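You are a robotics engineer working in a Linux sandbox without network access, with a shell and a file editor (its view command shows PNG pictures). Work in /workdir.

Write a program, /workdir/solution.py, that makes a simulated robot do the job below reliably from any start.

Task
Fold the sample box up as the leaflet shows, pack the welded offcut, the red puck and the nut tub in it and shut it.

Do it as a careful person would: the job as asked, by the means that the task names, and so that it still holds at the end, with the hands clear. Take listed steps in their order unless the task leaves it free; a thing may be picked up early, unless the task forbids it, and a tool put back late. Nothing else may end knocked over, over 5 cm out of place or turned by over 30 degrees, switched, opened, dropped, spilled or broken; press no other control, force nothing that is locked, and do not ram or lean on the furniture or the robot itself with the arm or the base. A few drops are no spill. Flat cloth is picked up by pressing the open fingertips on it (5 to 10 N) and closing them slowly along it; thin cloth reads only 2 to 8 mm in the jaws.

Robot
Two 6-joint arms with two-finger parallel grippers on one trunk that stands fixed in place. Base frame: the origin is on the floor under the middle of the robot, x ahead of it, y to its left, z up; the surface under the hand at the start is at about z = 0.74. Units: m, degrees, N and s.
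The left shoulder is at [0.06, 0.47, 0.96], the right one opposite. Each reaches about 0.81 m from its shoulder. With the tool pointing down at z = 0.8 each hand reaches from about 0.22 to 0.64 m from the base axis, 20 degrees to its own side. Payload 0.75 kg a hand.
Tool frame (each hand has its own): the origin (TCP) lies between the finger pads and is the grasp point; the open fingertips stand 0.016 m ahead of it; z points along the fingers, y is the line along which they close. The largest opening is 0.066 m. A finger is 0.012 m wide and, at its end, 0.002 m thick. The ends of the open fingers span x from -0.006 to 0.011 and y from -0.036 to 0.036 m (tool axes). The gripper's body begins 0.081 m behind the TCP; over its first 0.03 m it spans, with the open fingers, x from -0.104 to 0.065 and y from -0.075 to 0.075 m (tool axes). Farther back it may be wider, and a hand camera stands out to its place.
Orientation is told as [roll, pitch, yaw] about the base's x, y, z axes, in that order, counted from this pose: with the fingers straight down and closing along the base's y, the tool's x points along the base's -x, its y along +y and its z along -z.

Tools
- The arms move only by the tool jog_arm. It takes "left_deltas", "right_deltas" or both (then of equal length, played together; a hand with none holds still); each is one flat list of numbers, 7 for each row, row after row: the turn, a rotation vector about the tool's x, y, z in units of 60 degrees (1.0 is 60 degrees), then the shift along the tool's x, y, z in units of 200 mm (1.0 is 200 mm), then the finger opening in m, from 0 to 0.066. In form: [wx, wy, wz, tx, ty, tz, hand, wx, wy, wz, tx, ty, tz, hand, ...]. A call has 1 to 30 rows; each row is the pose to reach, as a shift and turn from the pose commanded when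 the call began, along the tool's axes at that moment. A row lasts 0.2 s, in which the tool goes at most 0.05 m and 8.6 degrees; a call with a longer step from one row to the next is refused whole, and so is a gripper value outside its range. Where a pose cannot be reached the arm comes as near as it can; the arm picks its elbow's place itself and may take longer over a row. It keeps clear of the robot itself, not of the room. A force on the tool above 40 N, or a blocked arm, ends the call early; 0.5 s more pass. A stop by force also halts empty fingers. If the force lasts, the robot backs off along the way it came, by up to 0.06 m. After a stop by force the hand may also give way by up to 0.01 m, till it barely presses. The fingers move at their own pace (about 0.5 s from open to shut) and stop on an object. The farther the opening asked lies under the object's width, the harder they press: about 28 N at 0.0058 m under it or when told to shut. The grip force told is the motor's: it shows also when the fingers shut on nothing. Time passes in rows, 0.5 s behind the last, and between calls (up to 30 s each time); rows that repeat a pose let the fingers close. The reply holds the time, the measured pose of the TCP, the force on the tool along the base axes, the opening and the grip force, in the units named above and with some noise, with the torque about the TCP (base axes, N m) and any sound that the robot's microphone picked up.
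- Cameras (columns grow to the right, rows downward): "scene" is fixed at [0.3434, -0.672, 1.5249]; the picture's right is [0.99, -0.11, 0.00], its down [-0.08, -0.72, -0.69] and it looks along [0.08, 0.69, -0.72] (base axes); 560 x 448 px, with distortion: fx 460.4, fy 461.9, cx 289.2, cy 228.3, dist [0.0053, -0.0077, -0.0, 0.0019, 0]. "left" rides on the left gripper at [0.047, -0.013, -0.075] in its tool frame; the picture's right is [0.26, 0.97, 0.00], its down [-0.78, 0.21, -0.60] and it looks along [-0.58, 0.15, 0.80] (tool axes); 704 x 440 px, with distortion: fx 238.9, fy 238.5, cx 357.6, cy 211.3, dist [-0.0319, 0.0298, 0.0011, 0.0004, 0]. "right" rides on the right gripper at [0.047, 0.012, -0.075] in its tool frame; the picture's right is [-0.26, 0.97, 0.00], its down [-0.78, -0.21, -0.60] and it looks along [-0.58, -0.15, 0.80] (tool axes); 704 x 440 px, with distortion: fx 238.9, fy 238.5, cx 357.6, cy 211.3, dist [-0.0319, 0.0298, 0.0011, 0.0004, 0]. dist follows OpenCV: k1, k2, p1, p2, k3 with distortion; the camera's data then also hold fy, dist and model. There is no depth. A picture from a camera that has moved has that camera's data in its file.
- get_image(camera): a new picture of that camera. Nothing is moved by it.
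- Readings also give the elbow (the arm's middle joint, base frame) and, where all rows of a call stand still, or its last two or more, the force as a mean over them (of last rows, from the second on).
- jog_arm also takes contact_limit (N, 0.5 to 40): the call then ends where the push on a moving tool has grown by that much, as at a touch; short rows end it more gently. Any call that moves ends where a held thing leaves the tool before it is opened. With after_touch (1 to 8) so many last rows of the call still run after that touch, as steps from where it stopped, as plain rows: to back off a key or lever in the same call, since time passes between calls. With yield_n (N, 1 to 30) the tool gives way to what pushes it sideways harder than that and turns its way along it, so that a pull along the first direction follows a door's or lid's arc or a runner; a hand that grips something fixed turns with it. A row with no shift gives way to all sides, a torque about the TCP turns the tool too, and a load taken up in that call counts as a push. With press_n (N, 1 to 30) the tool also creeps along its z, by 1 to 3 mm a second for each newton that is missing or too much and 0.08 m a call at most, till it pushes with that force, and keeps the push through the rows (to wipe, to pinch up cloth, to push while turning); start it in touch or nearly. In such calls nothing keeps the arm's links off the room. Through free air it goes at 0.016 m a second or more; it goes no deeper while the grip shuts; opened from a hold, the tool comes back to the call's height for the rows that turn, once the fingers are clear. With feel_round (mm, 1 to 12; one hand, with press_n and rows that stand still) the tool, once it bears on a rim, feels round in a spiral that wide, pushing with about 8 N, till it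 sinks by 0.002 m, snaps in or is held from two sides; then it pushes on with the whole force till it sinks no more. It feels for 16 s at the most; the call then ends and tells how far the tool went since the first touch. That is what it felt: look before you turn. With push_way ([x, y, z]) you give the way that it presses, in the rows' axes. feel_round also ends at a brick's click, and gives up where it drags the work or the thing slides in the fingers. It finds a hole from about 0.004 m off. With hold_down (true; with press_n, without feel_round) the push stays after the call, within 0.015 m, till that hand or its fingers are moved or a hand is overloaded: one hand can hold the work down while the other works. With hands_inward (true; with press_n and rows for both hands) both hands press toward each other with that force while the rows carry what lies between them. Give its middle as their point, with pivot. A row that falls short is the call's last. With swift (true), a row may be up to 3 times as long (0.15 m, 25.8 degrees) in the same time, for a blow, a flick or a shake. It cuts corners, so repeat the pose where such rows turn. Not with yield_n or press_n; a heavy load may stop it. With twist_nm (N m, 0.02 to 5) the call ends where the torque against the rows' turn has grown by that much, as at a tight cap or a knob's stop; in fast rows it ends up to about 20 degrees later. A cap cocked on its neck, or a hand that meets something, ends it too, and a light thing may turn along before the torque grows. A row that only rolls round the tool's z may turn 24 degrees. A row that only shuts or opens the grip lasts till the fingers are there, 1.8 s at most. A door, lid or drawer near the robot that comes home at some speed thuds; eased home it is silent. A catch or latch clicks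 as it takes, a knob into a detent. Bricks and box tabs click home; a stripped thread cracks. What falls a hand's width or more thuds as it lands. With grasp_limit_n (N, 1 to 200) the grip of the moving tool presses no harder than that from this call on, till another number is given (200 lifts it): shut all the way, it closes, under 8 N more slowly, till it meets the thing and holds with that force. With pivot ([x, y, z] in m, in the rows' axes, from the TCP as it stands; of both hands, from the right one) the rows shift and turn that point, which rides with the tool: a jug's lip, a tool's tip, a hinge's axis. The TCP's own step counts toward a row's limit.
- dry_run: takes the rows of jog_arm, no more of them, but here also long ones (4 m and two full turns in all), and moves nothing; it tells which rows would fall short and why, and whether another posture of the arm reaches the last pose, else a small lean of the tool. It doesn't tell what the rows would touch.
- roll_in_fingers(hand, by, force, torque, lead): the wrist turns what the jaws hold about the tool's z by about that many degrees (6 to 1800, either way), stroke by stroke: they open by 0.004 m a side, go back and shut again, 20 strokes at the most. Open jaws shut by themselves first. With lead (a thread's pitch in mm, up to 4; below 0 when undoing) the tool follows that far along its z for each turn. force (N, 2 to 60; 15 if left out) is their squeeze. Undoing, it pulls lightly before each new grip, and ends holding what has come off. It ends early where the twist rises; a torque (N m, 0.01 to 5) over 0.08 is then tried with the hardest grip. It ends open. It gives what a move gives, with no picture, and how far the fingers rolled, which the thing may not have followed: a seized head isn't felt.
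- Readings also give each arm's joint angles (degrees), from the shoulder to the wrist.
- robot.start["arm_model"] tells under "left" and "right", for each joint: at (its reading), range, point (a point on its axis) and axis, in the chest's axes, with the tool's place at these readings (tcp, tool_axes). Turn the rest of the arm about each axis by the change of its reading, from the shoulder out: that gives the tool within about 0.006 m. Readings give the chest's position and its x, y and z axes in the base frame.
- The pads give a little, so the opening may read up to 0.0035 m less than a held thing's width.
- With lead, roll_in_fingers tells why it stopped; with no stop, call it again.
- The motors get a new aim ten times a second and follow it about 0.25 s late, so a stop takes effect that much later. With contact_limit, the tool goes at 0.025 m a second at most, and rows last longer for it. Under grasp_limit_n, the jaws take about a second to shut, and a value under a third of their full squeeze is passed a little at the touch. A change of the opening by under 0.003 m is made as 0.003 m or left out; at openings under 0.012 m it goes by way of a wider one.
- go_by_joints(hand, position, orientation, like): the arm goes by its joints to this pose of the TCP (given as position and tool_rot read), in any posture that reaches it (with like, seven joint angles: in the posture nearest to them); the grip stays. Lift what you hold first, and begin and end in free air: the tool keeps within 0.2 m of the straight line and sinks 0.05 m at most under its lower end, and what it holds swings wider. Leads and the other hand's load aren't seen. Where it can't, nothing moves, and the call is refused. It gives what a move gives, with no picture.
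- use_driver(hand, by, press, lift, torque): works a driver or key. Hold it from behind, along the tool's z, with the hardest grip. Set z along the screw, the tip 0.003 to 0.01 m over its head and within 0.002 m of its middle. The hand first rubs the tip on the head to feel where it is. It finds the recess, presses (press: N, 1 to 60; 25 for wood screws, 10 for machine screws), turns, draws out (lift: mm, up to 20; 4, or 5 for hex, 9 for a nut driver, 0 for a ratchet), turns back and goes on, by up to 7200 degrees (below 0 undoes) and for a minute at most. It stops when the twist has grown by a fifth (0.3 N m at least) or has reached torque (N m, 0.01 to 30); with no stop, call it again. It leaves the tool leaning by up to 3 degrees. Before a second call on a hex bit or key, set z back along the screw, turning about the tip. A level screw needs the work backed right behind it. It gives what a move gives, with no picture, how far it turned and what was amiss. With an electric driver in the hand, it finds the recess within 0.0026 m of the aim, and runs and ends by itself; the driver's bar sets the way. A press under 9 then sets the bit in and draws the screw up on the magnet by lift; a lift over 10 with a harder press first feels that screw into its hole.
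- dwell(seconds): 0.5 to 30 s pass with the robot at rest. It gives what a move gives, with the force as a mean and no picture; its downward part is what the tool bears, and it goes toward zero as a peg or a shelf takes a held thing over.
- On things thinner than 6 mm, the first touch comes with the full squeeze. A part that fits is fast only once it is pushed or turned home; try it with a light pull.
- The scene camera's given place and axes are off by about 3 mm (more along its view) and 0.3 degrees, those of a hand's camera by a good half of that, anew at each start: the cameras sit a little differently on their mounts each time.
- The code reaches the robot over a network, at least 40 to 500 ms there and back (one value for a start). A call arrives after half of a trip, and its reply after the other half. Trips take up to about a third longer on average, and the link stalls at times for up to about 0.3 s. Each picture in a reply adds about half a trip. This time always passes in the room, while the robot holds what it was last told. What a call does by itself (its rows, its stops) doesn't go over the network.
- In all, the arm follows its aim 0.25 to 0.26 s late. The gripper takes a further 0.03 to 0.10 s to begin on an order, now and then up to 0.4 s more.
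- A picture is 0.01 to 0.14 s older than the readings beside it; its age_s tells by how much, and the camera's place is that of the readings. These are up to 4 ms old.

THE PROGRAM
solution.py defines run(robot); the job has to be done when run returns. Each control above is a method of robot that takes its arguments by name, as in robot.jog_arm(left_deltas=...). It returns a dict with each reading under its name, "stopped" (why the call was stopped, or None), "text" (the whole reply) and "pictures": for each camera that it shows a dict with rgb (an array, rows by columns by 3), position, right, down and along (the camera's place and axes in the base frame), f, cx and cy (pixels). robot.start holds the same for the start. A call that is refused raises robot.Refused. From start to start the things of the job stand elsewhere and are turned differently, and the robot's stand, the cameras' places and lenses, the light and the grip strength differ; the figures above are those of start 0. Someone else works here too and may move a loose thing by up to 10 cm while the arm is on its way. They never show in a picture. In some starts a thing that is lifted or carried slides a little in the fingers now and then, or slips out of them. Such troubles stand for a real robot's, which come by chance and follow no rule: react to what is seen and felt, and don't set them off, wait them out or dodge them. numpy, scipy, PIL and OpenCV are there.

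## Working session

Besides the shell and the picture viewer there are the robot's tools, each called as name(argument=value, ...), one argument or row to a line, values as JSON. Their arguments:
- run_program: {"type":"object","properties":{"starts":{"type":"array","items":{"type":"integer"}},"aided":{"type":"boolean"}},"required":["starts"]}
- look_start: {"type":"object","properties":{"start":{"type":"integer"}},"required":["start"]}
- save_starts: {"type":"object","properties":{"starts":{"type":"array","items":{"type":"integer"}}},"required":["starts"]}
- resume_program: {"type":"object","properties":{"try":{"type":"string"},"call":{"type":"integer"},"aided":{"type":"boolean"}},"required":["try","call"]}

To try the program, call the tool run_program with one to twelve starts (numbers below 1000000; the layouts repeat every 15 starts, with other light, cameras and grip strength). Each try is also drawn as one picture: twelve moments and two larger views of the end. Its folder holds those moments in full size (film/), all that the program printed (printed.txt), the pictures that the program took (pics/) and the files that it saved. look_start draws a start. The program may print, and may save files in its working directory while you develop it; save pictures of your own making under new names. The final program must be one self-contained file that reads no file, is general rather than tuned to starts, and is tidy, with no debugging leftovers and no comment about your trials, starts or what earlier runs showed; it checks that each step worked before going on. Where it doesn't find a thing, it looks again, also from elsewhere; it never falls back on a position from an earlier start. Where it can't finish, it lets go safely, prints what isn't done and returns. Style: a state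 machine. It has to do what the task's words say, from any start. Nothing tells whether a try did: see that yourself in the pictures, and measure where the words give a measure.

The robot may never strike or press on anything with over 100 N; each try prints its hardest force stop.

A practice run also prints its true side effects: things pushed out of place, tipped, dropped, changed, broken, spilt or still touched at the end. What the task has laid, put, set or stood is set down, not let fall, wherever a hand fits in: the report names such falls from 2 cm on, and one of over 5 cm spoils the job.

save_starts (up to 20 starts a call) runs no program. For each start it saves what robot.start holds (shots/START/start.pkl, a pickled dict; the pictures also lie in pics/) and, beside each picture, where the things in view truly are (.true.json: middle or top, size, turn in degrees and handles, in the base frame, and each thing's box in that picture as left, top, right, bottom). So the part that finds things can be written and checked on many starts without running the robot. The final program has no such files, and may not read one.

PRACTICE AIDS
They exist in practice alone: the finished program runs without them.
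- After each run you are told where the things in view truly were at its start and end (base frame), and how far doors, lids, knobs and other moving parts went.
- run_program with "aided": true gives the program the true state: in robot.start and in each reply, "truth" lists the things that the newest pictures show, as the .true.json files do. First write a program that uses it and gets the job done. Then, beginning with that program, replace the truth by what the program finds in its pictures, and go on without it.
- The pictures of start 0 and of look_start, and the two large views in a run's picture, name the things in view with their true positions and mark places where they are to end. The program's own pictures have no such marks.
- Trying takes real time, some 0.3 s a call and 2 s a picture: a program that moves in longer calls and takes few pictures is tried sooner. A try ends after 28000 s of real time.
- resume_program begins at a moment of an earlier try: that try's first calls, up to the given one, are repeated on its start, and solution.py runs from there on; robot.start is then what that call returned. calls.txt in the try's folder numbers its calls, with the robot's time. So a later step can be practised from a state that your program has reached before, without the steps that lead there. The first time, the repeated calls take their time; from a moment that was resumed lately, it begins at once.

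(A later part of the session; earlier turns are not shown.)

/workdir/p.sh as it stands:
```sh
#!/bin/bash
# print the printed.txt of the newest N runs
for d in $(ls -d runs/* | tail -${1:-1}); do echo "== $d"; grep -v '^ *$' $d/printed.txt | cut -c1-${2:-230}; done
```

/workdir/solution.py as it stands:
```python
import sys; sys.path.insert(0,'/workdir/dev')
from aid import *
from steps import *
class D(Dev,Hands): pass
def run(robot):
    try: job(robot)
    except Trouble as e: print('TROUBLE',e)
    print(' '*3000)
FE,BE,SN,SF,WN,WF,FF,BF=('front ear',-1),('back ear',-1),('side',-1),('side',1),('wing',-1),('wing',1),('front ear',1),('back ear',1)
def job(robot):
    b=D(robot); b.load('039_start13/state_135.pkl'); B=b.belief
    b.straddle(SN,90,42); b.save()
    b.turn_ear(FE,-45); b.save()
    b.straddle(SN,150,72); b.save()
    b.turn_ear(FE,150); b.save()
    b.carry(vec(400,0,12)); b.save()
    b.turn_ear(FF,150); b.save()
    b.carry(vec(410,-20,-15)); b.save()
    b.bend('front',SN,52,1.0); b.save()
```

resume_program(
  try="039_start13",
  call=135,
  aided=true,
)

```text
start 13: the program ran to its end; ended at 406 s after 88 calls; force stops 0; side effects: none; picture: runs/040_start13/film.png
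truly, at the start (base frame, m): sample box middle [0.418, -0.005, 0.741], turned -11.0 degrees; welded offcut middle [0.452, -0.307, 0.751], turned 140.0 degrees; sample box inside top [0.418, -0.003, 0.743], turned -11.0 degrees; red puck middle [0.405, -0.23, 0.75], turned -86.0 degrees; nut tub middle [0.454, 0.294, 0.753], turned -41.0 degrees; sample box left back ear middle [0.333, 0.091, 0.741], turned to 0.0 degrees (shut 90.0, open 0.0); sample box left lid wing middle [0.357, 0.163, 0.741], turned to 0.0 degrees (shut 90.0, open 0.0); sample box left side middle [0.317, 0.015, 0.741], turned to 0.0 degrees (shut 90.0, open 0.0); sample box back wall middle [0.433, 0.071, 0.741], turned to -0.0 degrees (shut 90.0, open 0.0); sample box inner wall middle [0.394, -0.124, 0.741], turned to 0.0 degrees (shut 90.0, open 0.0); sample box lid middle [0.447, 0.142, 0.741], turned to -0.0 degrees (shut 90.0, open 0.0); sample box wall top middle [0.398, -0.103, 0.741], turned to -0.0 degrees (shut 90.0, open 0.0); sample box front wall middle [0.402, -0.081, 0.741], turned to -0.0 degrees (shut 90.0, open 0.0); sample box lid flap middle [0.461, 0.209, 0.741], turned to 0.0 degrees (shut 90.0, open 0.0); sample box left front ear middle [0.302, -0.062, 0.741], turned to 0.0 degrees (shut 90.0, open 0.0); sample box right front ear middle [0.503, -0.102, 0.741], turned to -0.0 degrees (shut 90.0, open 0.0)
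truly, at the end (base frame, m): sample box middle [0.432, -0.03, 0.742], turned -10.0 degrees; welded offcut middle [0.452, -0.307, 0.751], turned 140.0 degrees; sample box inside top [0.433, -0.028, 0.743], turned -10.0 degrees; nut tub middle [0.454, 0.294, 0.753], turned -41.0 degrees; sample box left front ear middle [0.325, -0.091, 0.756], turned to -1.2 degrees (shut 90.0, open 0.0); sample box left side middle [0.339, -0.013, 0.757], turned to 54.6 degrees (shut 90.0, open 0.0); sample box front wall middle [0.419, -0.106, 0.742], turned to 0.4 degrees (shut 90.0, open 0.0); sample box wall top middle [0.415, -0.128, 0.742], turned to -0.0 degrees (shut 90.0, open 0.0); sample box left back ear middle [0.353, 0.062, 0.757], turned to 0.6 degrees (shut 90.0, open 0.0); sample box inner wall middle [0.411, -0.149, 0.742], turned to -0.0 degrees (shut 90.0, open 0.0); sample box back wall middle [0.446, 0.047, 0.742], turned to 0.0 degrees (shut 90.0, open 0.0); sample box right side middle [0.521, -0.045, 0.759], turned to 72.7 degrees (shut 90.0, open 0.0); sample box right front ear middle [0.507, -0.123, 0.759], turned to -1.2 degrees (shut 90.0, open 0.0); sample box left lid wing middle [0.368, 0.137, 0.744], turned to 8.9 degrees (shut 90.0, open 0.0); sample box right back ear middle [0.534, 0.03, 0.759], turned to -1.0 degrees (shut 90.0, open 0.0); sample box lid middle [0.458, 0.118, 0.742], turned to -0.0 degrees (shut 90.0, open 0.0)
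truly, parts that move: sample box left back ear turns from 90 (shut) to 0 (open) degrees: 0 at the start, 0 to 0.6 on the way, 0.6 at the end; sample box left lid wing turns from 90 (shut) to 0 (open) degrees: 0 at the start, 0 to 47.2 on the way, 8.9 at the end; sample box left side turns from 90 (shut) to 0 (open) degrees: 0 at the start, -0.1 to 92.4 on the way, 54.6 at the end; sample box back wall turns from 90 (shut) to 0 (open) degrees: -0 at the start, -4.5 to 3.6 on the way, 0 at the end; sample box inner wall turns from 90 (shut) to 0 (open) degrees: 0 at the start, 0 to 0 on the way, -0 at the end; sample box lid turns from 90 (shut) to 0 (open) degrees: -0 at the start, -0 to 3.7 on the way, -0 at the end; sample box wall top turns from 90 (shut) to 0 (open) degrees: -0 at the start, -0 to -0 on the way, -0 at the end; sample box front wall turns from 90 (shut) to 0 (open) degrees: -0 at the start, -0 to 1.3 on the way, 0.4 at the end
```

```bash
cd /workdir; ./p.sh 1 200
```

```text
== runs/040_start13
   straddle right [-84. -35.   0.] 18 1
[141] pinned: S+=73 S-=23(9) FE-=65 W-=9 box[416 -25 742 -12] |r e[-1 -2  0] o66.0 F[ 1  3 11]
[143] stroke to 63: S-=78 |r e[-1 -3 -1] o45.1 F[ -7 -14  20]
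[145] rest: S-=39 |r e[0 1 1] o65.8 F[ 6 14 -7]
[147] pinned: |r e[-1 -2  0] o66.0 F[ 2  2 10]
[149] stroke to 90: S-=92 |r e[-4 -3 -1] o34.4 F[-6 -7 17]
[151] rest: S-=46 |r e[0 0 0] o65.8 F[ 5 14 -8]
   saved 152
   ear ('front ear', -1) left [-84.   35.    8.4] [ 0.  -5.  -8.7] lean 6
[158] pinched: S-=89 box[424 -24 741 -11] |l e[6 1 5] o1.8 F[ 7 -4  0]
[163] beside ear: |r e[ 0  0 -1] o0.0 F[1 3 5]
[164] pushed: FE-=35 |r e[0 2 2] o0.0 F[ 7 15 -6]
[165] pushed: FE-=-4 |r e[ 1 -2  0] o0.0 F[ 7 14 -6]
[166] pushed: FE-=-49 |r e[2 0 1] o0.0 F[ 6 13 -5]
[171] ear: S-=50 FE-=-6 box[428 -27 742 -11]
   saved 171
   straddle right [-84. -35.   0.] 18 1
[176] pinned: |r e[-1 -2  0] o66.0 F[-1 -2 13]
[178] stroke to 150: S-=89 |r e[-3 -2  0] o33.6 F[ 3  5 17]
[180] rest: S-=53 |r e[-2 -1  0] o66.0 F[ 3  7 -8]
[184] pinned: |r e[-1 -1  0] o66.0 F[ 0 -3 13]
[186] stroke to 150: S-=89 FE-=-2 |r e[-3 -1  0] o34.2 F[ 2  6 16]
[188] rest: S-=54 FE-=-2(-7) |r e[0 0 0] o66.0 F[ 5  9 -8]
[192] pinned: FE-=-2(-7) |r e[-1 -2  0] o66.0 F[ 0 -1 14]
[194] stroke to 150: S-=89 |r e[-3 -2  0] o35.5 F[ 3  5 17]
[196] rest: S-=54 FE-=-1(-7) |r e[-2 -2 -2] o66.0 F[ 2  4 -9]
[199] pinned: FE-=-1(-7) |r e[ 0 -1 -1] o66.0 F[-1 -1 10]
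[201] stroke to 150: S-=89 |r e[-3 -2  0] o37.3 F[ 1  5 18]
[203] rest: S-=54 FE-=-1(-7) box[432 -28 742 -10] |r e[ 1 -1  1] o65.9 F[ 3  8 -9]
[205] pinned: FE-=-1(-7) |r e[-2 -1  0] o66.0 F[ 0  2 13]
[207] stroke to 150: S-=88 |r e[-4 -2  0] o35.9 F[ 3  7 18]
[209] rest: S-=54 FE-=-1(-7) |r e[-2 -4 -2] o66.0 F[ 3  5 -9]
[213] pinned: FE-=-1(-7) |r e[-1 -1  0] o66.0 F[ 4  7 12]
[215] stroke to 150: S-=89 |r e[-3 -1  0] o36.8 F[ 4  7 16]
[217] rest: S-=55 FE-=-1(-7) |r e[ 0 -2 -2] o66.0 F[ 3  6 -8]
[219] pinned: FE-=-1(-7) |r e[-3 -1  0] o66.0 F[ 1  3 10]
[221] stroke to 150: S-=88 |r e[-5 -2  0] o34.8 F[ 4  7 17]
[223] rest: S-=55 FE-=-1(-7) |r e[-2 -3 -2] o66.0 F[ 2  5 -8]
TROUBLE the side does not stay up
```

```bash
cd /workdir; ls; ls dev; wc -l dev/*.py solution.py
```

```text
dev
p.sh
pics
runs
shots
solution.py
start0
v
__pycache__
aid.py
ba.py
ba2.py
ba_views.pkl
bot.py
cam.py
core.py
dry.py
fing.py
fing2.py
flat.py
kin.py
lg.py
lib.py
m1.py
m2.py
m3.py
mock.py
mont.py
steps.py
steps_old.py
t1.py
t2.py
t3.py
t4.py
true_start_pose.npy
    69 dev/aid.py
    23 dev/ba.py
    55 dev/ba2.py
    95 dev/bot.py
    26 dev/cam.py
   711 dev/core.py
    16 dev/dry.py
    52 dev/fing.py
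    18 dev/fing2.py
    40 dev/flat.py
    26 dev/kin.py
    13 dev/lg.py
    71 dev/lib.py
    27 dev/m1.py
    34 dev/m2.py
     8 dev/m3.py
    31 dev/mock.py
    10 dev/mont.py
   391 dev/steps.py
   236 dev/steps_old.py
     9 dev/t1.py
    11 dev/t2.py
    22 dev/t3.py
    16 dev/t4.py
    19 solution.py
  2029 total
```

```bash
cd /workdir; cat dev/core.py
```

```text
import cv2
import numpy as np
from scipy.ndimage import map_coordinates
from scipy.optimize import least_squares
from scipy.spatial.distance import cdist
from scipy.spatial.transform import Rotation

# Lengths are in millimetres, angles in degrees and forces in newtons throughout.

HANDS = ('left', 'right')
X, Y, Z = np.eye(3)
TABLE = 740.0


def vec(*v):
    return np.array(v, float)


def unit(v):
    return np.asarray(v, float) / np.linalg.norm(v)


def rot(v):
    """Rotation matrix of a rotation vector."""
    return cv2.Rodrigues(np.radians(np.asarray(v, float)))[0]


def rotvec(R):
    return Rotation.from_matrix(R).as_rotvec(degrees=True)


def sin(a):
    return np.sin(np.radians(a))


def cos(a):
    return np.cos(np.radians(a))


def atan2(y, x):
    return np.degrees(np.arctan2(y, x))


def acos(c):
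    return np.degrees(np.arccos(np.clip(c, -1, 1)))


def wrap(a):
    return (a + 180) % 360 - 180


def orthonormal(M):
    u, _, vt = np.linalg.svd(np.asarray(M, float))
    return u @ vt


def frame(z, y):
    """Tool axes with the fingers along z, closing as nearly along y as can be."""
    z = unit(z)
    y = unit(y - z * (z @ y))
    return np.c_[np.cross(y, z), y, z]


# ---------------------------------------------------------------- arm kinematics

SHOULDER = {'left': vec(60, 470, 960), 'right': vec(60, -470, 960)}
JOINT_SIGN = {'left': -1.0, 'right': 1.0}
UPPER_ARM, ELBOW_BEND, FOREARM, WRIST_TO_TCP = np.hypot(300, 60), atan2(60, 300), 300.0, 199.7
FLANGE = np.array([[0, 0, 1.0], [0, 1, 0], [-1, 0, 0]])
FINGERS_DOWN = np.diag([-1.0, 1.0, -1.0])
JOINT_RANGE = np.array([[-175, 175], [-104, 70], [2, 178], [-175, 175], [-105, 126], [-175, 175]])
EASY_RANGE = np.array([[-160, 160], [-96, 62], [10, 170], [-125, 125], [8, 118], [-145, 145]])
JOINT_STIFFNESS = 1000 * np.radians(vec(48, 280, 280, 78, 40, 10))   # N mm a degree


def forward(hand, q):
    """TCP, tool axes, and the Jacobian (shift and turn of the TCP for a degree of each joint)."""
    s = JOINT_SIGN[hand]
    waist = rot(Z * s * q[0])
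    elbow = SHOULDER[hand] + waist @ rot(Y * (q[1] + ELBOW_BEND)) @ Z * UPPER_ARM
    forearm = waist @ rot(Y * (q[1] + q[2] - 90))
    wrist = elbow + forearm @ X * FOREARM
    rolled = forearm @ rot(X * s * q[3])
    R = rolled @ rot(Y * q[4]) @ rot(X * s * q[5]) @ FLANGE
    p = wrist + WRIST_TO_TCP * R[:, 2]
    axes = np.array([s * Z, waist @ Y, waist @ Y, s * forearm @ X, rolled @ Y, s * R[:, 2]])
    arms = p - np.array([SHOULDER[hand], SHOULDER[hand], elbow, wrist, wrist, wrist])
    return p, R, np.r_[np.radians(np.cross(axes, arms)).T, axes.T]


def inverse(hand, p, R, near=None):
    s = JOINT_SIGN[hand]
    w = p - WRIST_TO_TCP * R[:, 2] - SHOULDER[hand]
    d = np.linalg.norm(w)
    waist = atan2(w[1], w[0])
    shoulder = atan2(np.hypot(w[0], w[1]), w[2]) - ELBOW_BEND \
        - acos((UPPER_ARM ** 2 + d * d - FOREARM ** 2) / (2 * UPPER_ARM * d))
    elbow = acos((d * d - UPPER_ARM ** 2 - FOREARM ** 2) / (2 * UPPER_ARM * FOREARM)) + ELBOW_BEND
    M = (rot(Z * waist) @ rot(Y * (shoulder + elbow - 90))).T @ R @ FLANGE.T
    q = vec(s * waist, shoulder, elbow, s * atan2(M[1, 0], -M[2, 0]), acos(M[0, 0]), s * atan2(M[0, 1], M[0, 2]))
    flipped = np.r_[q[:3], wrap(q[3] + 180), -q[4], wrap(q[5] + 180)]
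    return flipped if near is not None and abs(flipped - near).sum() < abs(q - near).sum() else q


def stretch(hand, p, R):
    """Distance from the shoulder to the wrist."""
    return np.linalg.norm(p - WRIST_TO_TCP * R[:, 2] - SHOULDER[hand])


def servo_lag(q):
    """How far each joint rests from its command: a sag, and half the width of its friction band."""
    reach = UPPER_ARM * sin(q[1] + ELBOW_BEND) + FOREARM * sin(q[1] + q[2])
    lowering, raising = 0.22, 1.65 + (reach - 380) * 0.005
    return vec(0, (raising + lowering) / 2, 0.42, 0, 0.1, 0), vec(0.08, (raising - lowering) / 2, 0.55, 0.2, 0.25, 0.15)


# ---------------------------------------------------------------- the box

CARD = 3.0


class Panel:
    """A piece of the blank. Box axes: from the middle of the base, y toward the lid, z up from the table."""

    def __init__(self, parent, pivot, axis, outline):
        self.parent, self.axis = parent, np.asarray(axis, float)
        self.pivot = vec(*pivot, CARD / 2)
        self.outline = np.array(outline, float)


def whole(half):
    return half + [(-x, y) for x, y in half[::-1]]


def lay_out_blank():
    panels = {
        'base': Panel(None, (0, 0), Z, whole([(84, -59.2), (84, 59)])),
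        'front': Panel('base', (0, -59.2), -X, whole([(84, -59.2), (85.5, -64), (85.5, -96.4)])),
        'top': Panel('front', (0, -96.4), -X, whole([(81.2, -96.4), (81.2, -103.1)])),
        'inner': Panel('top', (0, -103.1), -X, whole([(81.2, -103.1), (78.4, -138), (63, -138), (61.6, -141),
                                                      (30, -141), (28.6, -138)])),
        'back': Panel('base', (0, 59), X, whole([(84, 59), (84, 96)])),
        'lid': Panel('back', (0, 96), X, whole([(79.7, 96), (79.7, 204)])),
        'flap': Panel('lid', (0, 204), X, whole([(74.5, 204), (63.3, 232.7)])),
    }
    for s in (1, -1):
        def mirrored(points):
            return [(s * x, y) for x, y in points]
        panels['side', s] = Panel('base', (84 * s, 0), -s * Y, mirrored([(84, -56.2), (120.9, -56.2), (120.9, 56.2), (84, 56.2)]))
        panels['front ear', s] = Panel(('side', s), (0, -55.7), -X, mirrored([(87, -56.2), (87, -103), (109, -103), (119, -83), (119, -56.2)]))
        panels['back ear', s] = Panel(('side', s), (0, 55.7), X, mirrored([(87, 56.2), (87, 100.1), (109, 100.1), (119, 80.2), (119, 56.2)]))
        panels['wing', s] = Panel('lid', (79.5 * s, 0), -s * Y, mirrored([(79.7, 197.5), (108.4, 186.5), (108.4, 134.6), (102.8, 122.9), (96.9, 113.7),
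                                                                          (91.2, 107.7), (85.2, 103.8), (79.7, 102.7)]))
    return panels


PANELS = lay_out_blank()
NAMES = list(PANELS)
HINGES = NAMES[1:]


def chain(name):
    return [] if name == 'base' else chain(PANELS[name].parent) + [name]


def place_panels(angles, origin=np.zeros(3), axes=np.eye(3)):
    """Rotation and shift that take each panel from the flat blank to its place."""
    placed = {'base': (axes, origin)}
    for name in HINGES:
        panel = PANELS[name]
        R, t = placed[panel.parent]
        turn = rot(panel.axis * angles.get(name, 0.0))
        placed[name] = (R @ turn, t + R @ (panel.pivot - turn @ panel.pivot))
    return placed


def inside(outline, points):
    a, b = outline, np.roll(outline, -1, 0)
    x, y = points[:, :1], points[:, 1:2]
    crossing = a[:, 0] + (y - a[:, 1]) * (b[:, 0] - a[:, 0]) / (b[:, 1] - a[:, 1] + 1e-12)
    return (((a[:, 1] > y) != (b[:, 1] > y)) & (x < crossing)).sum(1) % 2 == 1


def sample_edges(step=4.0):
    """Points along the panels' edges: panel number, place on the blank, outward normal, and whether it is a crease."""
    rows = []
    for number, panel in enumerate(PANELS.values()):
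        for a, b in zip(panel.outline, np.roll(panel.outline, -1, 0)):
            length = np.linalg.norm(b - a)
            if length < 8:
                continue
            normal = vec(b[1] - a[1], a[0] - b[0]) / length
            if inside(panel.outline, ((a + b) / 2 + normal)[None])[0]:
                normal = -normal
            for share in np.linspace(2.5 / length, 1 - 2.5 / length, max(2, int(length / step))):
                point = a + (b - a) * share
                crease = any(inside(other.outline, (point + 0.5 * normal)[None])[0] for other in PANELS.values())
                rows.append((number, *point, CARD / 2, *normal, 0, crease))
    rows = np.array(rows)
    return rows[:, 0].astype(int), rows[:, 1:4], rows[:, 4:7], rows[:, 7] > 0


EDGE_PANEL, EDGE_POINT, EDGE_NORMAL, EDGE_IS_CREASE = sample_edges()


def cast(placed, eye, targets):
    """For each ray from the eye to a target and each panel: at what share of the way the ray meets it (inf if never)."""
    hits = np.full((len(targets), len(NAMES)), np.inf)
    for number, name in enumerate(NAMES):
        R, t = placed[name]
        start = (eye - t) @ R
        ways = (targets - eye) @ R
        for level in (CARD, 0.0) if start[2] < CARD / 2 else (0.0, CARD):
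            share = (level - start[2]) / (ways[:, 2] + 1e-12)
            met = (share > 0) & inside(PANELS[name].outline, start[:2] + share[:, None] * ways[:, :2])
            hits[met, number] = share[met]
    return hits


# ---------------------------------------------------------------- cameras

MOUNT = {
    'left': (vec(47, -12.5, -75), orthonormal([[0.2574, -0.7752, -0.5769], [0.9663, 0.2064, 0.1537], [0, -0.597, 0.8022]])),
    'right': (vec(47, 12.5, -75), orthonormal([[-0.2554, -0.7753, -0.5777], [0.9668, -0.2052, -0.152], [0, -0.5973, 0.802]])),
}
TIP = vec(3.5, 0, 16.4)   # middle of the closed fingertips, in tool axes


class View:
    """A picture, with the lens and the place of its camera."""

    def __init__(self, picture):
        self.rgb = np.asarray(picture['rgb'], np.float32)
        self.eye = 1000 * np.array(picture['position'], float)
        self.axes = orthonormal(np.array([picture['right'], picture['down'], picture['along']]).T)
        self.K = np.array([[picture['f'], 0, picture['cx']], [0, picture.get('fy', picture['f']), picture['cy']], [0, 0, 1.0]])
        self.dist = np.array(picture.get('dist', np.zeros(5)), float)

    def project(self, points):
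        c = (points - self.eye) @ self.axes
        depth = np.maximum(c[..., 2], 0.1)
        x, y = c[..., 0] / depth, c[..., 1] / depth
        k1, k2, p1, p2, k3 = self.dist
        r2 = np.minimum(x * x + y * y, 6)
        gain = 1 + r2 * (k1 + r2 * (k2 + r2 * k3))
        u = x * gain + 2 * p1 * x * y + p2 * (r2 + 2 * x * x)
        v = y * gain + p1 * (r2 + 2 * y * y) + 2 * p2 * x * y
        return np.stack([self.K[0, 0] * u + self.K[0, 2], self.K[1, 1] * v + self.K[1, 2]], -1)

    def rays(self, pixels):
        flat = cv2.undistortPointsIter(np.asarray(pixels, float).reshape(-1, 1, 2), self.K, self.dist, None, None, (3, 30, 1e-9))
        return np.c_[flat.reshape(-1, 2), np.ones(len(flat))] @ self.axes.T

    def on_level(self, pixels, z):
        rays = self.rays(pixels)
        return self.eye + rays * ((z - self.eye[2]) / rays[:, 2])[:, None]

    def colours(self, pixels):
        at = [pixels[..., 1], pixels[..., 0]]
        return np.stack([map_coordinates(self.rgb[..., k], at, order=1) for k in range(3)], -1)

    def normals(self, points, along, outward):
        """Pixels of points on edges, and the edges' outward normals in the picture."""
        pixels = self.project(points)
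        tangent = self.project(points + 0.1 * along) - pixels
        normal = np.c_[tangent[:, 1], -tangent[:, 0]] / (np.linalg.norm(tangent, axis=1)[:, None] + 1e-9)
        return pixels, normal * np.sign(((self.project(points + 0.1 * outward) - pixels) * normal).sum(1))[:, None]

    def find_steps(self, pixels, normals, reach, accept):
        """How far along each normal the nearest strong step in colour lies that `accept` allows (nan if none)."""
        half = 5
        offsets = np.arange(-np.ceil(reach.max()) - half / 2, np.ceil(reach.max()) + half / 2 + 0.1, 0.5)
        across = np.c_[normals[:, 1], -normals[:, 0]][:, None]
        line = pixels[:, None] + offsets[None, :, None] * normals[:, None]
        colour = sum(self.colours(line + k * across) for k in (-1, 0, 1)) / 3
        within, beyond = colour[:, :-2 * half], colour[:, 2 * half:]
        middle = offsets[half:-half]
        strength = np.linalg.norm(colour[:, half + 2:2 - half] - colour[:, half - 2:-half - 2], axis=-1)
        peak = np.zeros(strength.shape, bool)
        peak[:, 1:-1] = (strength[:, 1:-1] >= strength[:, :-2]) & (strength[:, 1:-1] >= strength[:, 2:])
        allowed = peak & accept(within, beyond) & (abs(middle) <= reach[:, None]) & (strength > 7)
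        score = np.where(allowed, np.minimum(strength, 40) * (1.3 - abs(middle) / reach[:, None]), 0)
        best, rows = np.clip(score.argmax(1), 1, len(middle) - 2), np.arange(len(pixels))
        a, b, c = (strength[rows, best + k] for k in (-1, 0, 1))
        found = middle[best] + 0.25 * (a - c) / np.minimum(a - 2 * b + c, -1e-6)
        return np.where(score.max(1) > 0, found, np.nan)


def is_dark(c):
    return c.max(-1) < 62


def is_card(c):
    r, g, b = c[..., 0], c[..., 1], c[..., 2]
    return (r > 1.05 * g) & (r < 1.5 * g) & (b < 0.9 * g) & (b > 0.45 * g) & (r > 55)


def is_green(c):
    return (c[..., 1] > 1.17 * c[..., 0]) & (c[..., 1] > c[..., 2]) & (c[..., 1] > 30)


def finger_lines(opening):
    """Points, directions and outward sides of the edges that the hand's camera sees of its fingers."""
    rows = []
    for s in (1, -1):
        gap = opening / 2
        rows += [(x, s * gap, 16.5, *X, *Z) for x in np.linspace(0, 7, 8)]
        rows += [(-1.35 - 0.359 * d, s * (gap + 0.098 * d), 16.56 - d, 0.359, -0.098 * s, 1, *-X) for d in np.linspace(3, 42, 14)]
        rows += [(8.23 + 0.213 * d, s * (gap + 2.76 + 0.395 * d), 16.56 - d, 0.213, 0.395 * s, -1, *X) for d in np.linspace(3, 25, 12)]
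    rows = np.array(rows)
    return rows[:, :3], rows[:, 3:6], rows[:, 6:]


def calibrate_mount(hand, picture, opening):
    """Where the camera sits on the hand, told by the outline of the open fingers."""
    view = View(picture)
    points, along, outward = finger_lines(opening)

    def seat(x):
        view.eye, view.axes = MOUNT[hand][0] + x[:3], rot(x[3:]) @ MOUNT[hand][1]

    x = np.zeros(6)
    for reach, scale in ((11, 3), (4, 1), (2, 0.3)):
        seat(x)
        pixels, normals = view.normals(points, along, outward)
        steps = view.find_steps(pixels, normals, np.full(len(points), reach),
                                lambda a, b: (a.max(-1) < 80) & (b.max(-1) > a.max(-1) + 25))
        seen = np.isfinite(steps)

        def misfit(x):
            seat(x)
            return np.r_[(((view.project(points) - pixels) * normals).sum(1) - steps)[seen], 0.2 * x[:3], 3 * x[3:]]
        x = least_squares(misfit, x, loss='soft_l1', f_scale=scale).x
    seat(x)
    return view.eye, view.axes


# ---------------------------------------------------------------- what is known of the box and the arms

POSE, ANGLES = slice(0, 6), slice(6, 6 + len(HINGES))
ARM = {'left': slice(21, 30), 'right': slice(30, 39)}
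SCENE, JITTER, STATE_SIZE = slice(39, 45), slice(45, 51), 51
SLOT = {name: ANGLES.start + k for k, name in enumerate(HINGES)}


class Belief:
    """Gaussian estimate of the box's pose, its hinge angles, the arms' joint offsets and the scene camera's seat."""

    def __init__(self):
        self.x = np.zeros(STATE_SIZE)
        self.x[2] = TABLE
        spread = np.full(STATE_SIZE, 0.02)
        spread[SCENE] = [4, 4, 4, 0.35, 0.35, 0.35]
        for hand in HANDS:
            spread[ARM[hand]] = [0.8, 0.8, 0.8, 2, 1.5, 2.5, 3, 3, 3]
        self.cov = np.diag(spread ** 2)
< truncated lines 357-418 >
...change
        p, R, jacobian = self.tool(camera, given)
        arm = R @ self.mount[camera][0]
        view.eye, view.axes = p + arm + self.x[JITTER][:3], rot(self.x[JITTER][3:]) @ R @ self.mount[camera][1]
        jacobian[:3] += np.radians(np.cross(jacobian[3:].T, arm)).T
        change[:, ARM[camera]] = np.c_[jacobian, np.eye(6)[:, :3]]
        change[:, JITTER] = np.eye(6)
        return change

    def edges(self, view, camera_change):
        """The box's edges that the view should show: pixels, normals, their change with the state, and whether card lies behind."""
        placed = self.placed()
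        R = np.array([placed[name][0] for name in NAMES])[EDGE_PANEL]
        t = np.array([placed[name][1] for name in NAMES])[EDGE_PANEL]
        points = np.einsum('nij,nj->ni', R, EDGE_POINT) + t
        outward, up = np.einsum('nij,nj->ni', R, EDGE_NORMAL), R[:, :, 2]
        along = np.cross(up, outward)
        _, normals = view.normals(points, along, outward)
        lean = ((view.project(points + up) - view.project(points)) * normals).sum(1)
        points = points + up * np.sign(lean)[:, None] * CARD / 2
        pixels = view.project(points)
        gradient = np.stack([((view.project(points + 0.05 * e) - pixels) * normals).sum(1) / 0.05 for e in np.eye(3)], 1)
        scale = np.linalg.norm(gradient, axis=1) + 1e-9
        height, width = view.rgb.shape[:2]
        shown = (pixels.min(1) > 5) & (pixels[:, 0] < width - 6) & (pixels[:, 1] < height - 6) \
            & ((points - view.eye) @ view.axes[:, 2] > 25)
        sideways = gradient / scale[:, None] ** 2
        distance = np.linalg.norm(points - view.eye, axis=1)
        shown &= (1 - cast(placed, view.eye, points + 0.5 * sideways).min(1)) * distance < 2.5
        behind = np.minimum(cast(placed, view.eye, points + 1.5 * sideways).min(1), cast(placed, view.eye, points + 4 * sideways).min(1))
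        on_card = np.isfinite(behind)
        shown &= ~on_card | ((behind - 1) * distance > 5)

        def turning(pivot):
            return np.radians(np.cross(points - pivot, gradient))
        change = -np.c_[gradient, turning(view.eye)] @ camera_change
        change[:, POSE] += np.c_[gradient, turning(self.origin)]
        for name in HINGES:
            R, t = placed[name]
            moved = np.isin(EDGE_PANEL, [k for k, other in enumerate(NAMES) if name in chain(other)])
            change[:, SLOT[name]] = moved * (turning(R @ PANELS[name].pivot + t) @ (R @ PANELS[name].axis))
        return np.nonzero(shown)[0], pixels[shown], normals[shown], change[shown], on_card[shown]

    def absorb(self, view, camera, given):
        """Fit the estimate to the edges in a view. Returns the edge points that fit, and those that were looked for."""
        self.reset(JITTER, 0, [0.4, 0.4, 0.4, 0.06, 0.06, 0.06])
        prior, information = self.x.copy(), np.linalg.inv(self.cov)
        fitting = index = np.zeros(0, int)
        for limit, tolerance in ((30, 6), (18, 3), (10, 1.5), (5, 0.8), (3, 0.5), (2, 0.4)):
            index, pixels, normals, change, on_card = self.edges(view, self.seat(view, camera, given))
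            if len(index) < 8:
                break
            reach = np.clip(3 * np.sqrt(((change @ self.cov) * change).sum(1)), 2, limit)
            steps = view.find_steps(pixels, normals, reach, lambda a, b: is_card(a) & np.where(
                on_card[:, None], is_card(b), ~is_card(b) & (is_green(b) | ~is_dark(b))))
            seen = np.isfinite(steps)
            H, steps, noise = change[seen], steps[seen], np.where(on_card[seen], 2.5, 1.0) * (0.6 + tolerance)
            update = np.zeros(STATE_SIZE)
            for easing in (3, 1.5, 1, 1):
                weight = 1 / (1 + ((steps - H @ update) / (tolerance * easing)) ** 2) / noise ** 2
                total = information + H.T @ (weight[:, None] * H)
                update = np.linalg.solve(total, H.T @ (weight * steps) + information @ (prior - self.x))
            self.x += update
            fitting = index[seen][abs(steps - H @ update) < 1]
        else:
            self.cov = np.linalg.inv(total)
        self.seat(view, camera, given)
        return fitting, index

    def support(self, view, camera, given, name, angle):
        """How well a view bears out that a crease stands near an angle."""
        trial = self.copy()
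        trial.expect(name, angle, 7)
        moved = [k for k, other in enumerate(NAMES) if name in chain(other)]
        fitting, sought = (np.isin(EDGE_PANEL[index], moved).sum() for index in trial.absorb(view, camera, given))
        return fitting / (sought + 8)


# ---------------------------------------------------------------- moving the arms

OPEN = 66.0
MOST_LEAD = vec(3, 0.7, 0.7, 1.5, 1.5, 1)


class Trouble(Exception):
    """A move or a step did not go as planned."""


class Aim:
    """What a hand is to do: its TCP, tool axes, finger opening, and the force it puts on what it touches."""

    def __init__(self, p, R, opening, push=(0, 0, 0)):
        self.p, self.R, self.opening, self.push = np.asarray(p, float), R, opening, np.asarray(push, float)

    @staticmethod
    def tip(point, R, opening, finger=0, push=(0, 0, 0)):
        """With the end of one finger (+1 or -1), or the middle between both (0), at a point."""
        return Aim(point - R @ (TIP + Y * finger * opening / 2), R, opening, push)

    def fingertip(self, finger=0):
        return self.p + self.R @ (TIP + Y * finger * self.opening / 2)

    def but(self, shift=(0, 0, 0), opening=None, push=None):
        return Aim(self.p + shift, self.R, self.opening if opening is None else opening, self.push if push is None else push)

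    def toward(self, other, share):
        def mix(a, b):
            return a + (b - a) * share
        return Aim(mix(self.p, other.p), self.R @ rot(share * rotvec(self.R.T @ other.R)),
                   mix(self.opening, other.opening), mix(self.push, other.push))


class Arm:
    def __init__(self, hand, reply):
        self.hand = hand
        self.read(reply)
        self.wanted = self.q.copy()                    # joint readings aimed at
        self.sent = self.q - servo_lag(self.q)[0]      # joint angles of the last command
        self.way = np.zeros(6)                         # which way each joint last went
        self.aimed_opening, self.push = min(self.opening, OPEN), np.zeros(3)
        self.resting = self.q.copy()                   # `wanted`, without the part that makes the push
        self.lead = np.zeros(6)                        # added to the command to overcome a load

    def read(self, reply):
        hand = self.hand
        R = Rotation.from_euler('xyz', reply[hand + '_tool_rot'], degrees=True).as_matrix() @ FINGERS_DOWN
        self.q = inverse(hand, 1000 * np.array(reply[hand + '_position']), R, np.delete(reply[hand + '_joint angles'], 2))
        self.opening, self.grip = 1000 * reply[hand + '_opening'], reply[hand + '_grasp_force']
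        self.force = np.array(reply[hand + '_force'])

    def rows(self, belief, aims):
        """jog_arm rows for the aims, led so as to make up for the joints' sag and friction."""
        start, axes, _ = forward(self.hand, self.sent)
        rows = []
        for aim in aims:
            self.resting = q = belief.joints(self.hand, aim.p, aim.R, self.resting)
            q = q + forward(self.hand, q)[2][:3].T @ aim.push / np.radians(1) / JOINT_STIFFNESS
            self.way = np.clip(self.way + (q - self.wanted) / 0.15, -1, 1)
            sag, band = servo_lag(q)
            self.wanted, self.sent = q, q + self.lead - sag + band * self.way * max(0, 1 - np.linalg.norm(aim.push) / 14)
            self.aimed_opening, self.push = aim.opening, aim.push
            p, R, _ = forward(self.hand, self.sent)
            rows += [*rotvec(axes.T @ R) / 60, *(p - start) @ axes / 200, np.clip(aim.opening, 0, OPEN) / 1000]
        return [float(v) for v in rows]

    def settle(self):
        """In free air the readings tell where the command really lies."""
        sag, band = servo_lag(self.q)
        middle = self.q - sag
        self.sent = np.where(abs(self.way) > 0.99, middle + band * self.way,
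                             np.clip(self.sent, middle - 1.3 * band, middle + 1.3 * band))
        self.wanted = self.q.copy()

    def lean_in(self, gain=0.9):
        """Lead the command by what a load has held the joints back."""
        self.lead = np.clip(self.lead + gain * (self.resting - self.q), -MOST_LEAD, MOST_LEAD)

    def halt(self):
        self.sent, self.wanted, self.resting = self.q.copy(), self.q.copy(), self.q.copy()
        self.way, self.push, self.lead = np.zeros(6), np.zeros(3), np.zeros(6)


class Body:
    """The robot: moves its hands to aims given in true places, and keeps the belief up to date with its pictures."""

    def __init__(self, robot):
        self.robot = robot
        self.arms = {hand: Arm(hand, robot.start) for hand in HANDS}
        self.belief = Belief()

    def call(self, control, **arguments):
        reply = getattr(self.robot, control)(**arguments)
        if 'left_position' in reply:
            for arm in self.arms.values():
                arm.read(reply)
        return reply

    def aim(self, hand):
        arm = self.arms[hand]
        return Aim(*self.belief.tool(hand, arm.resting)[:2], arm.aimed_opening, arm.push)

    def actual(self, hand):
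        arm = self.arms[hand]
        return Aim(*self.belief.tool(hand, arm.q)[:2], arm.opening)

    def move(self, paths, step=25.0, turn=6.0, stay=0, free=False, **options):
        """Take each hand through its list of aims (of equal length), at most `step` mm and `turn` degrees a row."""
        paths = {hand: [self.aim(hand)] + list(path) for hand, path in paths.items()}
        if free:
            for hand in paths:
                self.arms[hand].lead = np.zeros(6)
        aims = {hand: [] for hand in paths}
        for k in range(1, len(next(iter(paths.values())))):
            pairs = {hand: (path[k - 1], path[k]) for hand, path in paths.items()}
            count = int(np.ceil(max(max(np.linalg.norm(b.p - a.p) / step, np.linalg.norm(rotvec(a.R.T @ b.R)) / turn,
                                        np.linalg.norm(b.push - a.push) / 4, 0.5) for a, b in pairs.values()) - 1e-6))
            for hand, (a, b) in pairs.items():
                aims[hand] += [a.toward(b, (i + 1) / count) for i in range(count)]
        for hand, row in aims.items():
            row += row[-1:] * stay
            for aim in row:
                if not reachable(hand, aim):
                    raise Trouble(f'the {hand} hand cannot reach {aim.p.round()}')
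        for first in range(0, len(row), 30):
            deltas = {hand + '_deltas': self.arms[hand].rows(self.belief, aims[hand][first:first + 30]) for hand in aims}
            reply = self.call('jog_arm', **deltas, **options)
            if reply['stopped']:
                for arm in self.arms.values():
                    arm.halt()
                raise Trouble(reply['stopped'])
        if free:
            for hand in aims:
                self.arms[hand].settle()
        return reply

    def miss(self, hand):
        return np.linalg.norm(self.actual(hand).p - self.aim(hand).p)

    def reach(self, goals, within=1.5, **options):
        """Move through free air, and correct until the hands are there."""
        for _ in range(3):
            self.move({hand: [goal] for hand, goal in goals.items()}, free=True, **options)
            goals = {hand: goal for hand, goal in goals.items() if self.miss(hand) > within}
            if not goals:
                break

    def shove(self, paths, **options):
        """Move against a light load, and make up for how far the hands were held back."""
        self.move(paths, **options)
        for hand in paths:
            self.arms[hand].lean_in()

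    def picture(self, camera):
        return self.call('get_image', camera=camera)['pictures'][camera]

    def look(self, camera, name=None, guesses=()):
        """Bring the belief up to date with a picture; a crease's angle is sought from each of the guesses."""
        view = View(self.picture(camera))
        given = (view.eye, view.axes) if camera == 'scene' else self.arms[camera].q
        if name:
            self.belief.expect(name, max(guesses, key=lambda guess: self.belief.support(view, camera, given, name, guess)), 7)
        view.fitting, view.sought = self.belief.absorb(view, camera, given)
        return view


def reachable(hand, aim, margin=0.0):
    q = inverse(hand, aim.p, aim.R)
    return stretch(hand, aim.p, aim.R) < 600 - margin \
        and bool(((q > JOINT_RANGE[:, 0] + 2 + margin / 2) & (q < JOINT_RANGE[:, 1] - 2 - margin / 2)).all())


# ---------------------------------------------------------------- room for the hands

FINGER_SPHERES = np.array([(0, s * out, z, r) for s in (1, -1) for out, z, r in ((13, -30, 13), (21, -57, 19))], float)
BODY_SPHERES = np.array([(0, y, -97, 22) for y in (-55, -28, 0, 28, 55)]
                        + [(-84, 0, -104, 29), (-48, 0, -115, 24), (48, 0, -86, 24), (0, 0, -135, 36), (0, 0, -170, 36), (0, 0, -200, 40)], float)


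def hand_spheres(aim):
    """The gripper and wrist, without the fingertips, as rows of centre and radius."""
    rows = np.concatenate([FINGER_SPHERES, BODY_SPHERES])
    rows[:4, 1] += np.sign(rows[:4, 1]) * aim.opening / 2
    rows[:, :3] = aim.p + rows[:, :3] @ aim.R.T
    return rows


def gap_between(spheres, others):
    return (cdist(spheres[:, :3], others[:, :3]) - spheres[:, 3:] - others[:, 3]).min(initial=np.inf)


def freedom(hand, aim, obstacles):
    """The least of the margins, in mm, that an aim leaves to the arm's limits, the table, the robot's plate and obstacles."""
    margin = 590 - stretch(hand, aim.p, aim.R)
    if margin <= 0:
        return margin
    q = inverse(hand, aim.p, aim.R)
    spheres = hand_spheres(aim)
    centres, radii = spheres[:, :3], spheres[:, 3]
    to_plate = np.hypot(np.maximum(centres[:, 0] - 177, 0), np.maximum(centres[:, 2] - 830, 0)) - radii
    return min(margin, 2 * np.minimum(q - EASY_RANGE[:, 0], EASY_RANGE[:, 1] - q).min(),
               to_plate.min() - 18, 3 * ((centres[:, 2] - radii).min() - TABLE - 6), 2 * gap_between(spheres, obstacles))


def tool_axes(across, lean=0.0, roll=0.0, flip=1):
    """Fingers that close along the level direction `across`, with the wrist first leaned along
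    Z x across by `lean` and then rolled toward `across` by `roll`. Finger `flip` is on the side of `across`."""
    along = np.cross(Z, across)
    return rot(along * roll) @ frame(-Z * cos(lean) - along * sin(lean), flip * across)


def touch(point, R, opening, finger=0, push=(0, 0, 0)):
    """The aim that brings the lowest corner of a fingertip down on a point."""
    corners = np.array([(x, y * s, 0) for x in (-4.8, 4.8) for y in (0, 2.6) for s in ([finger] if finger else [1, -1])]) @ R.T
    return Aim.tip(point - Z * corners[:, 2].min(), R, opening, finger, push)
```

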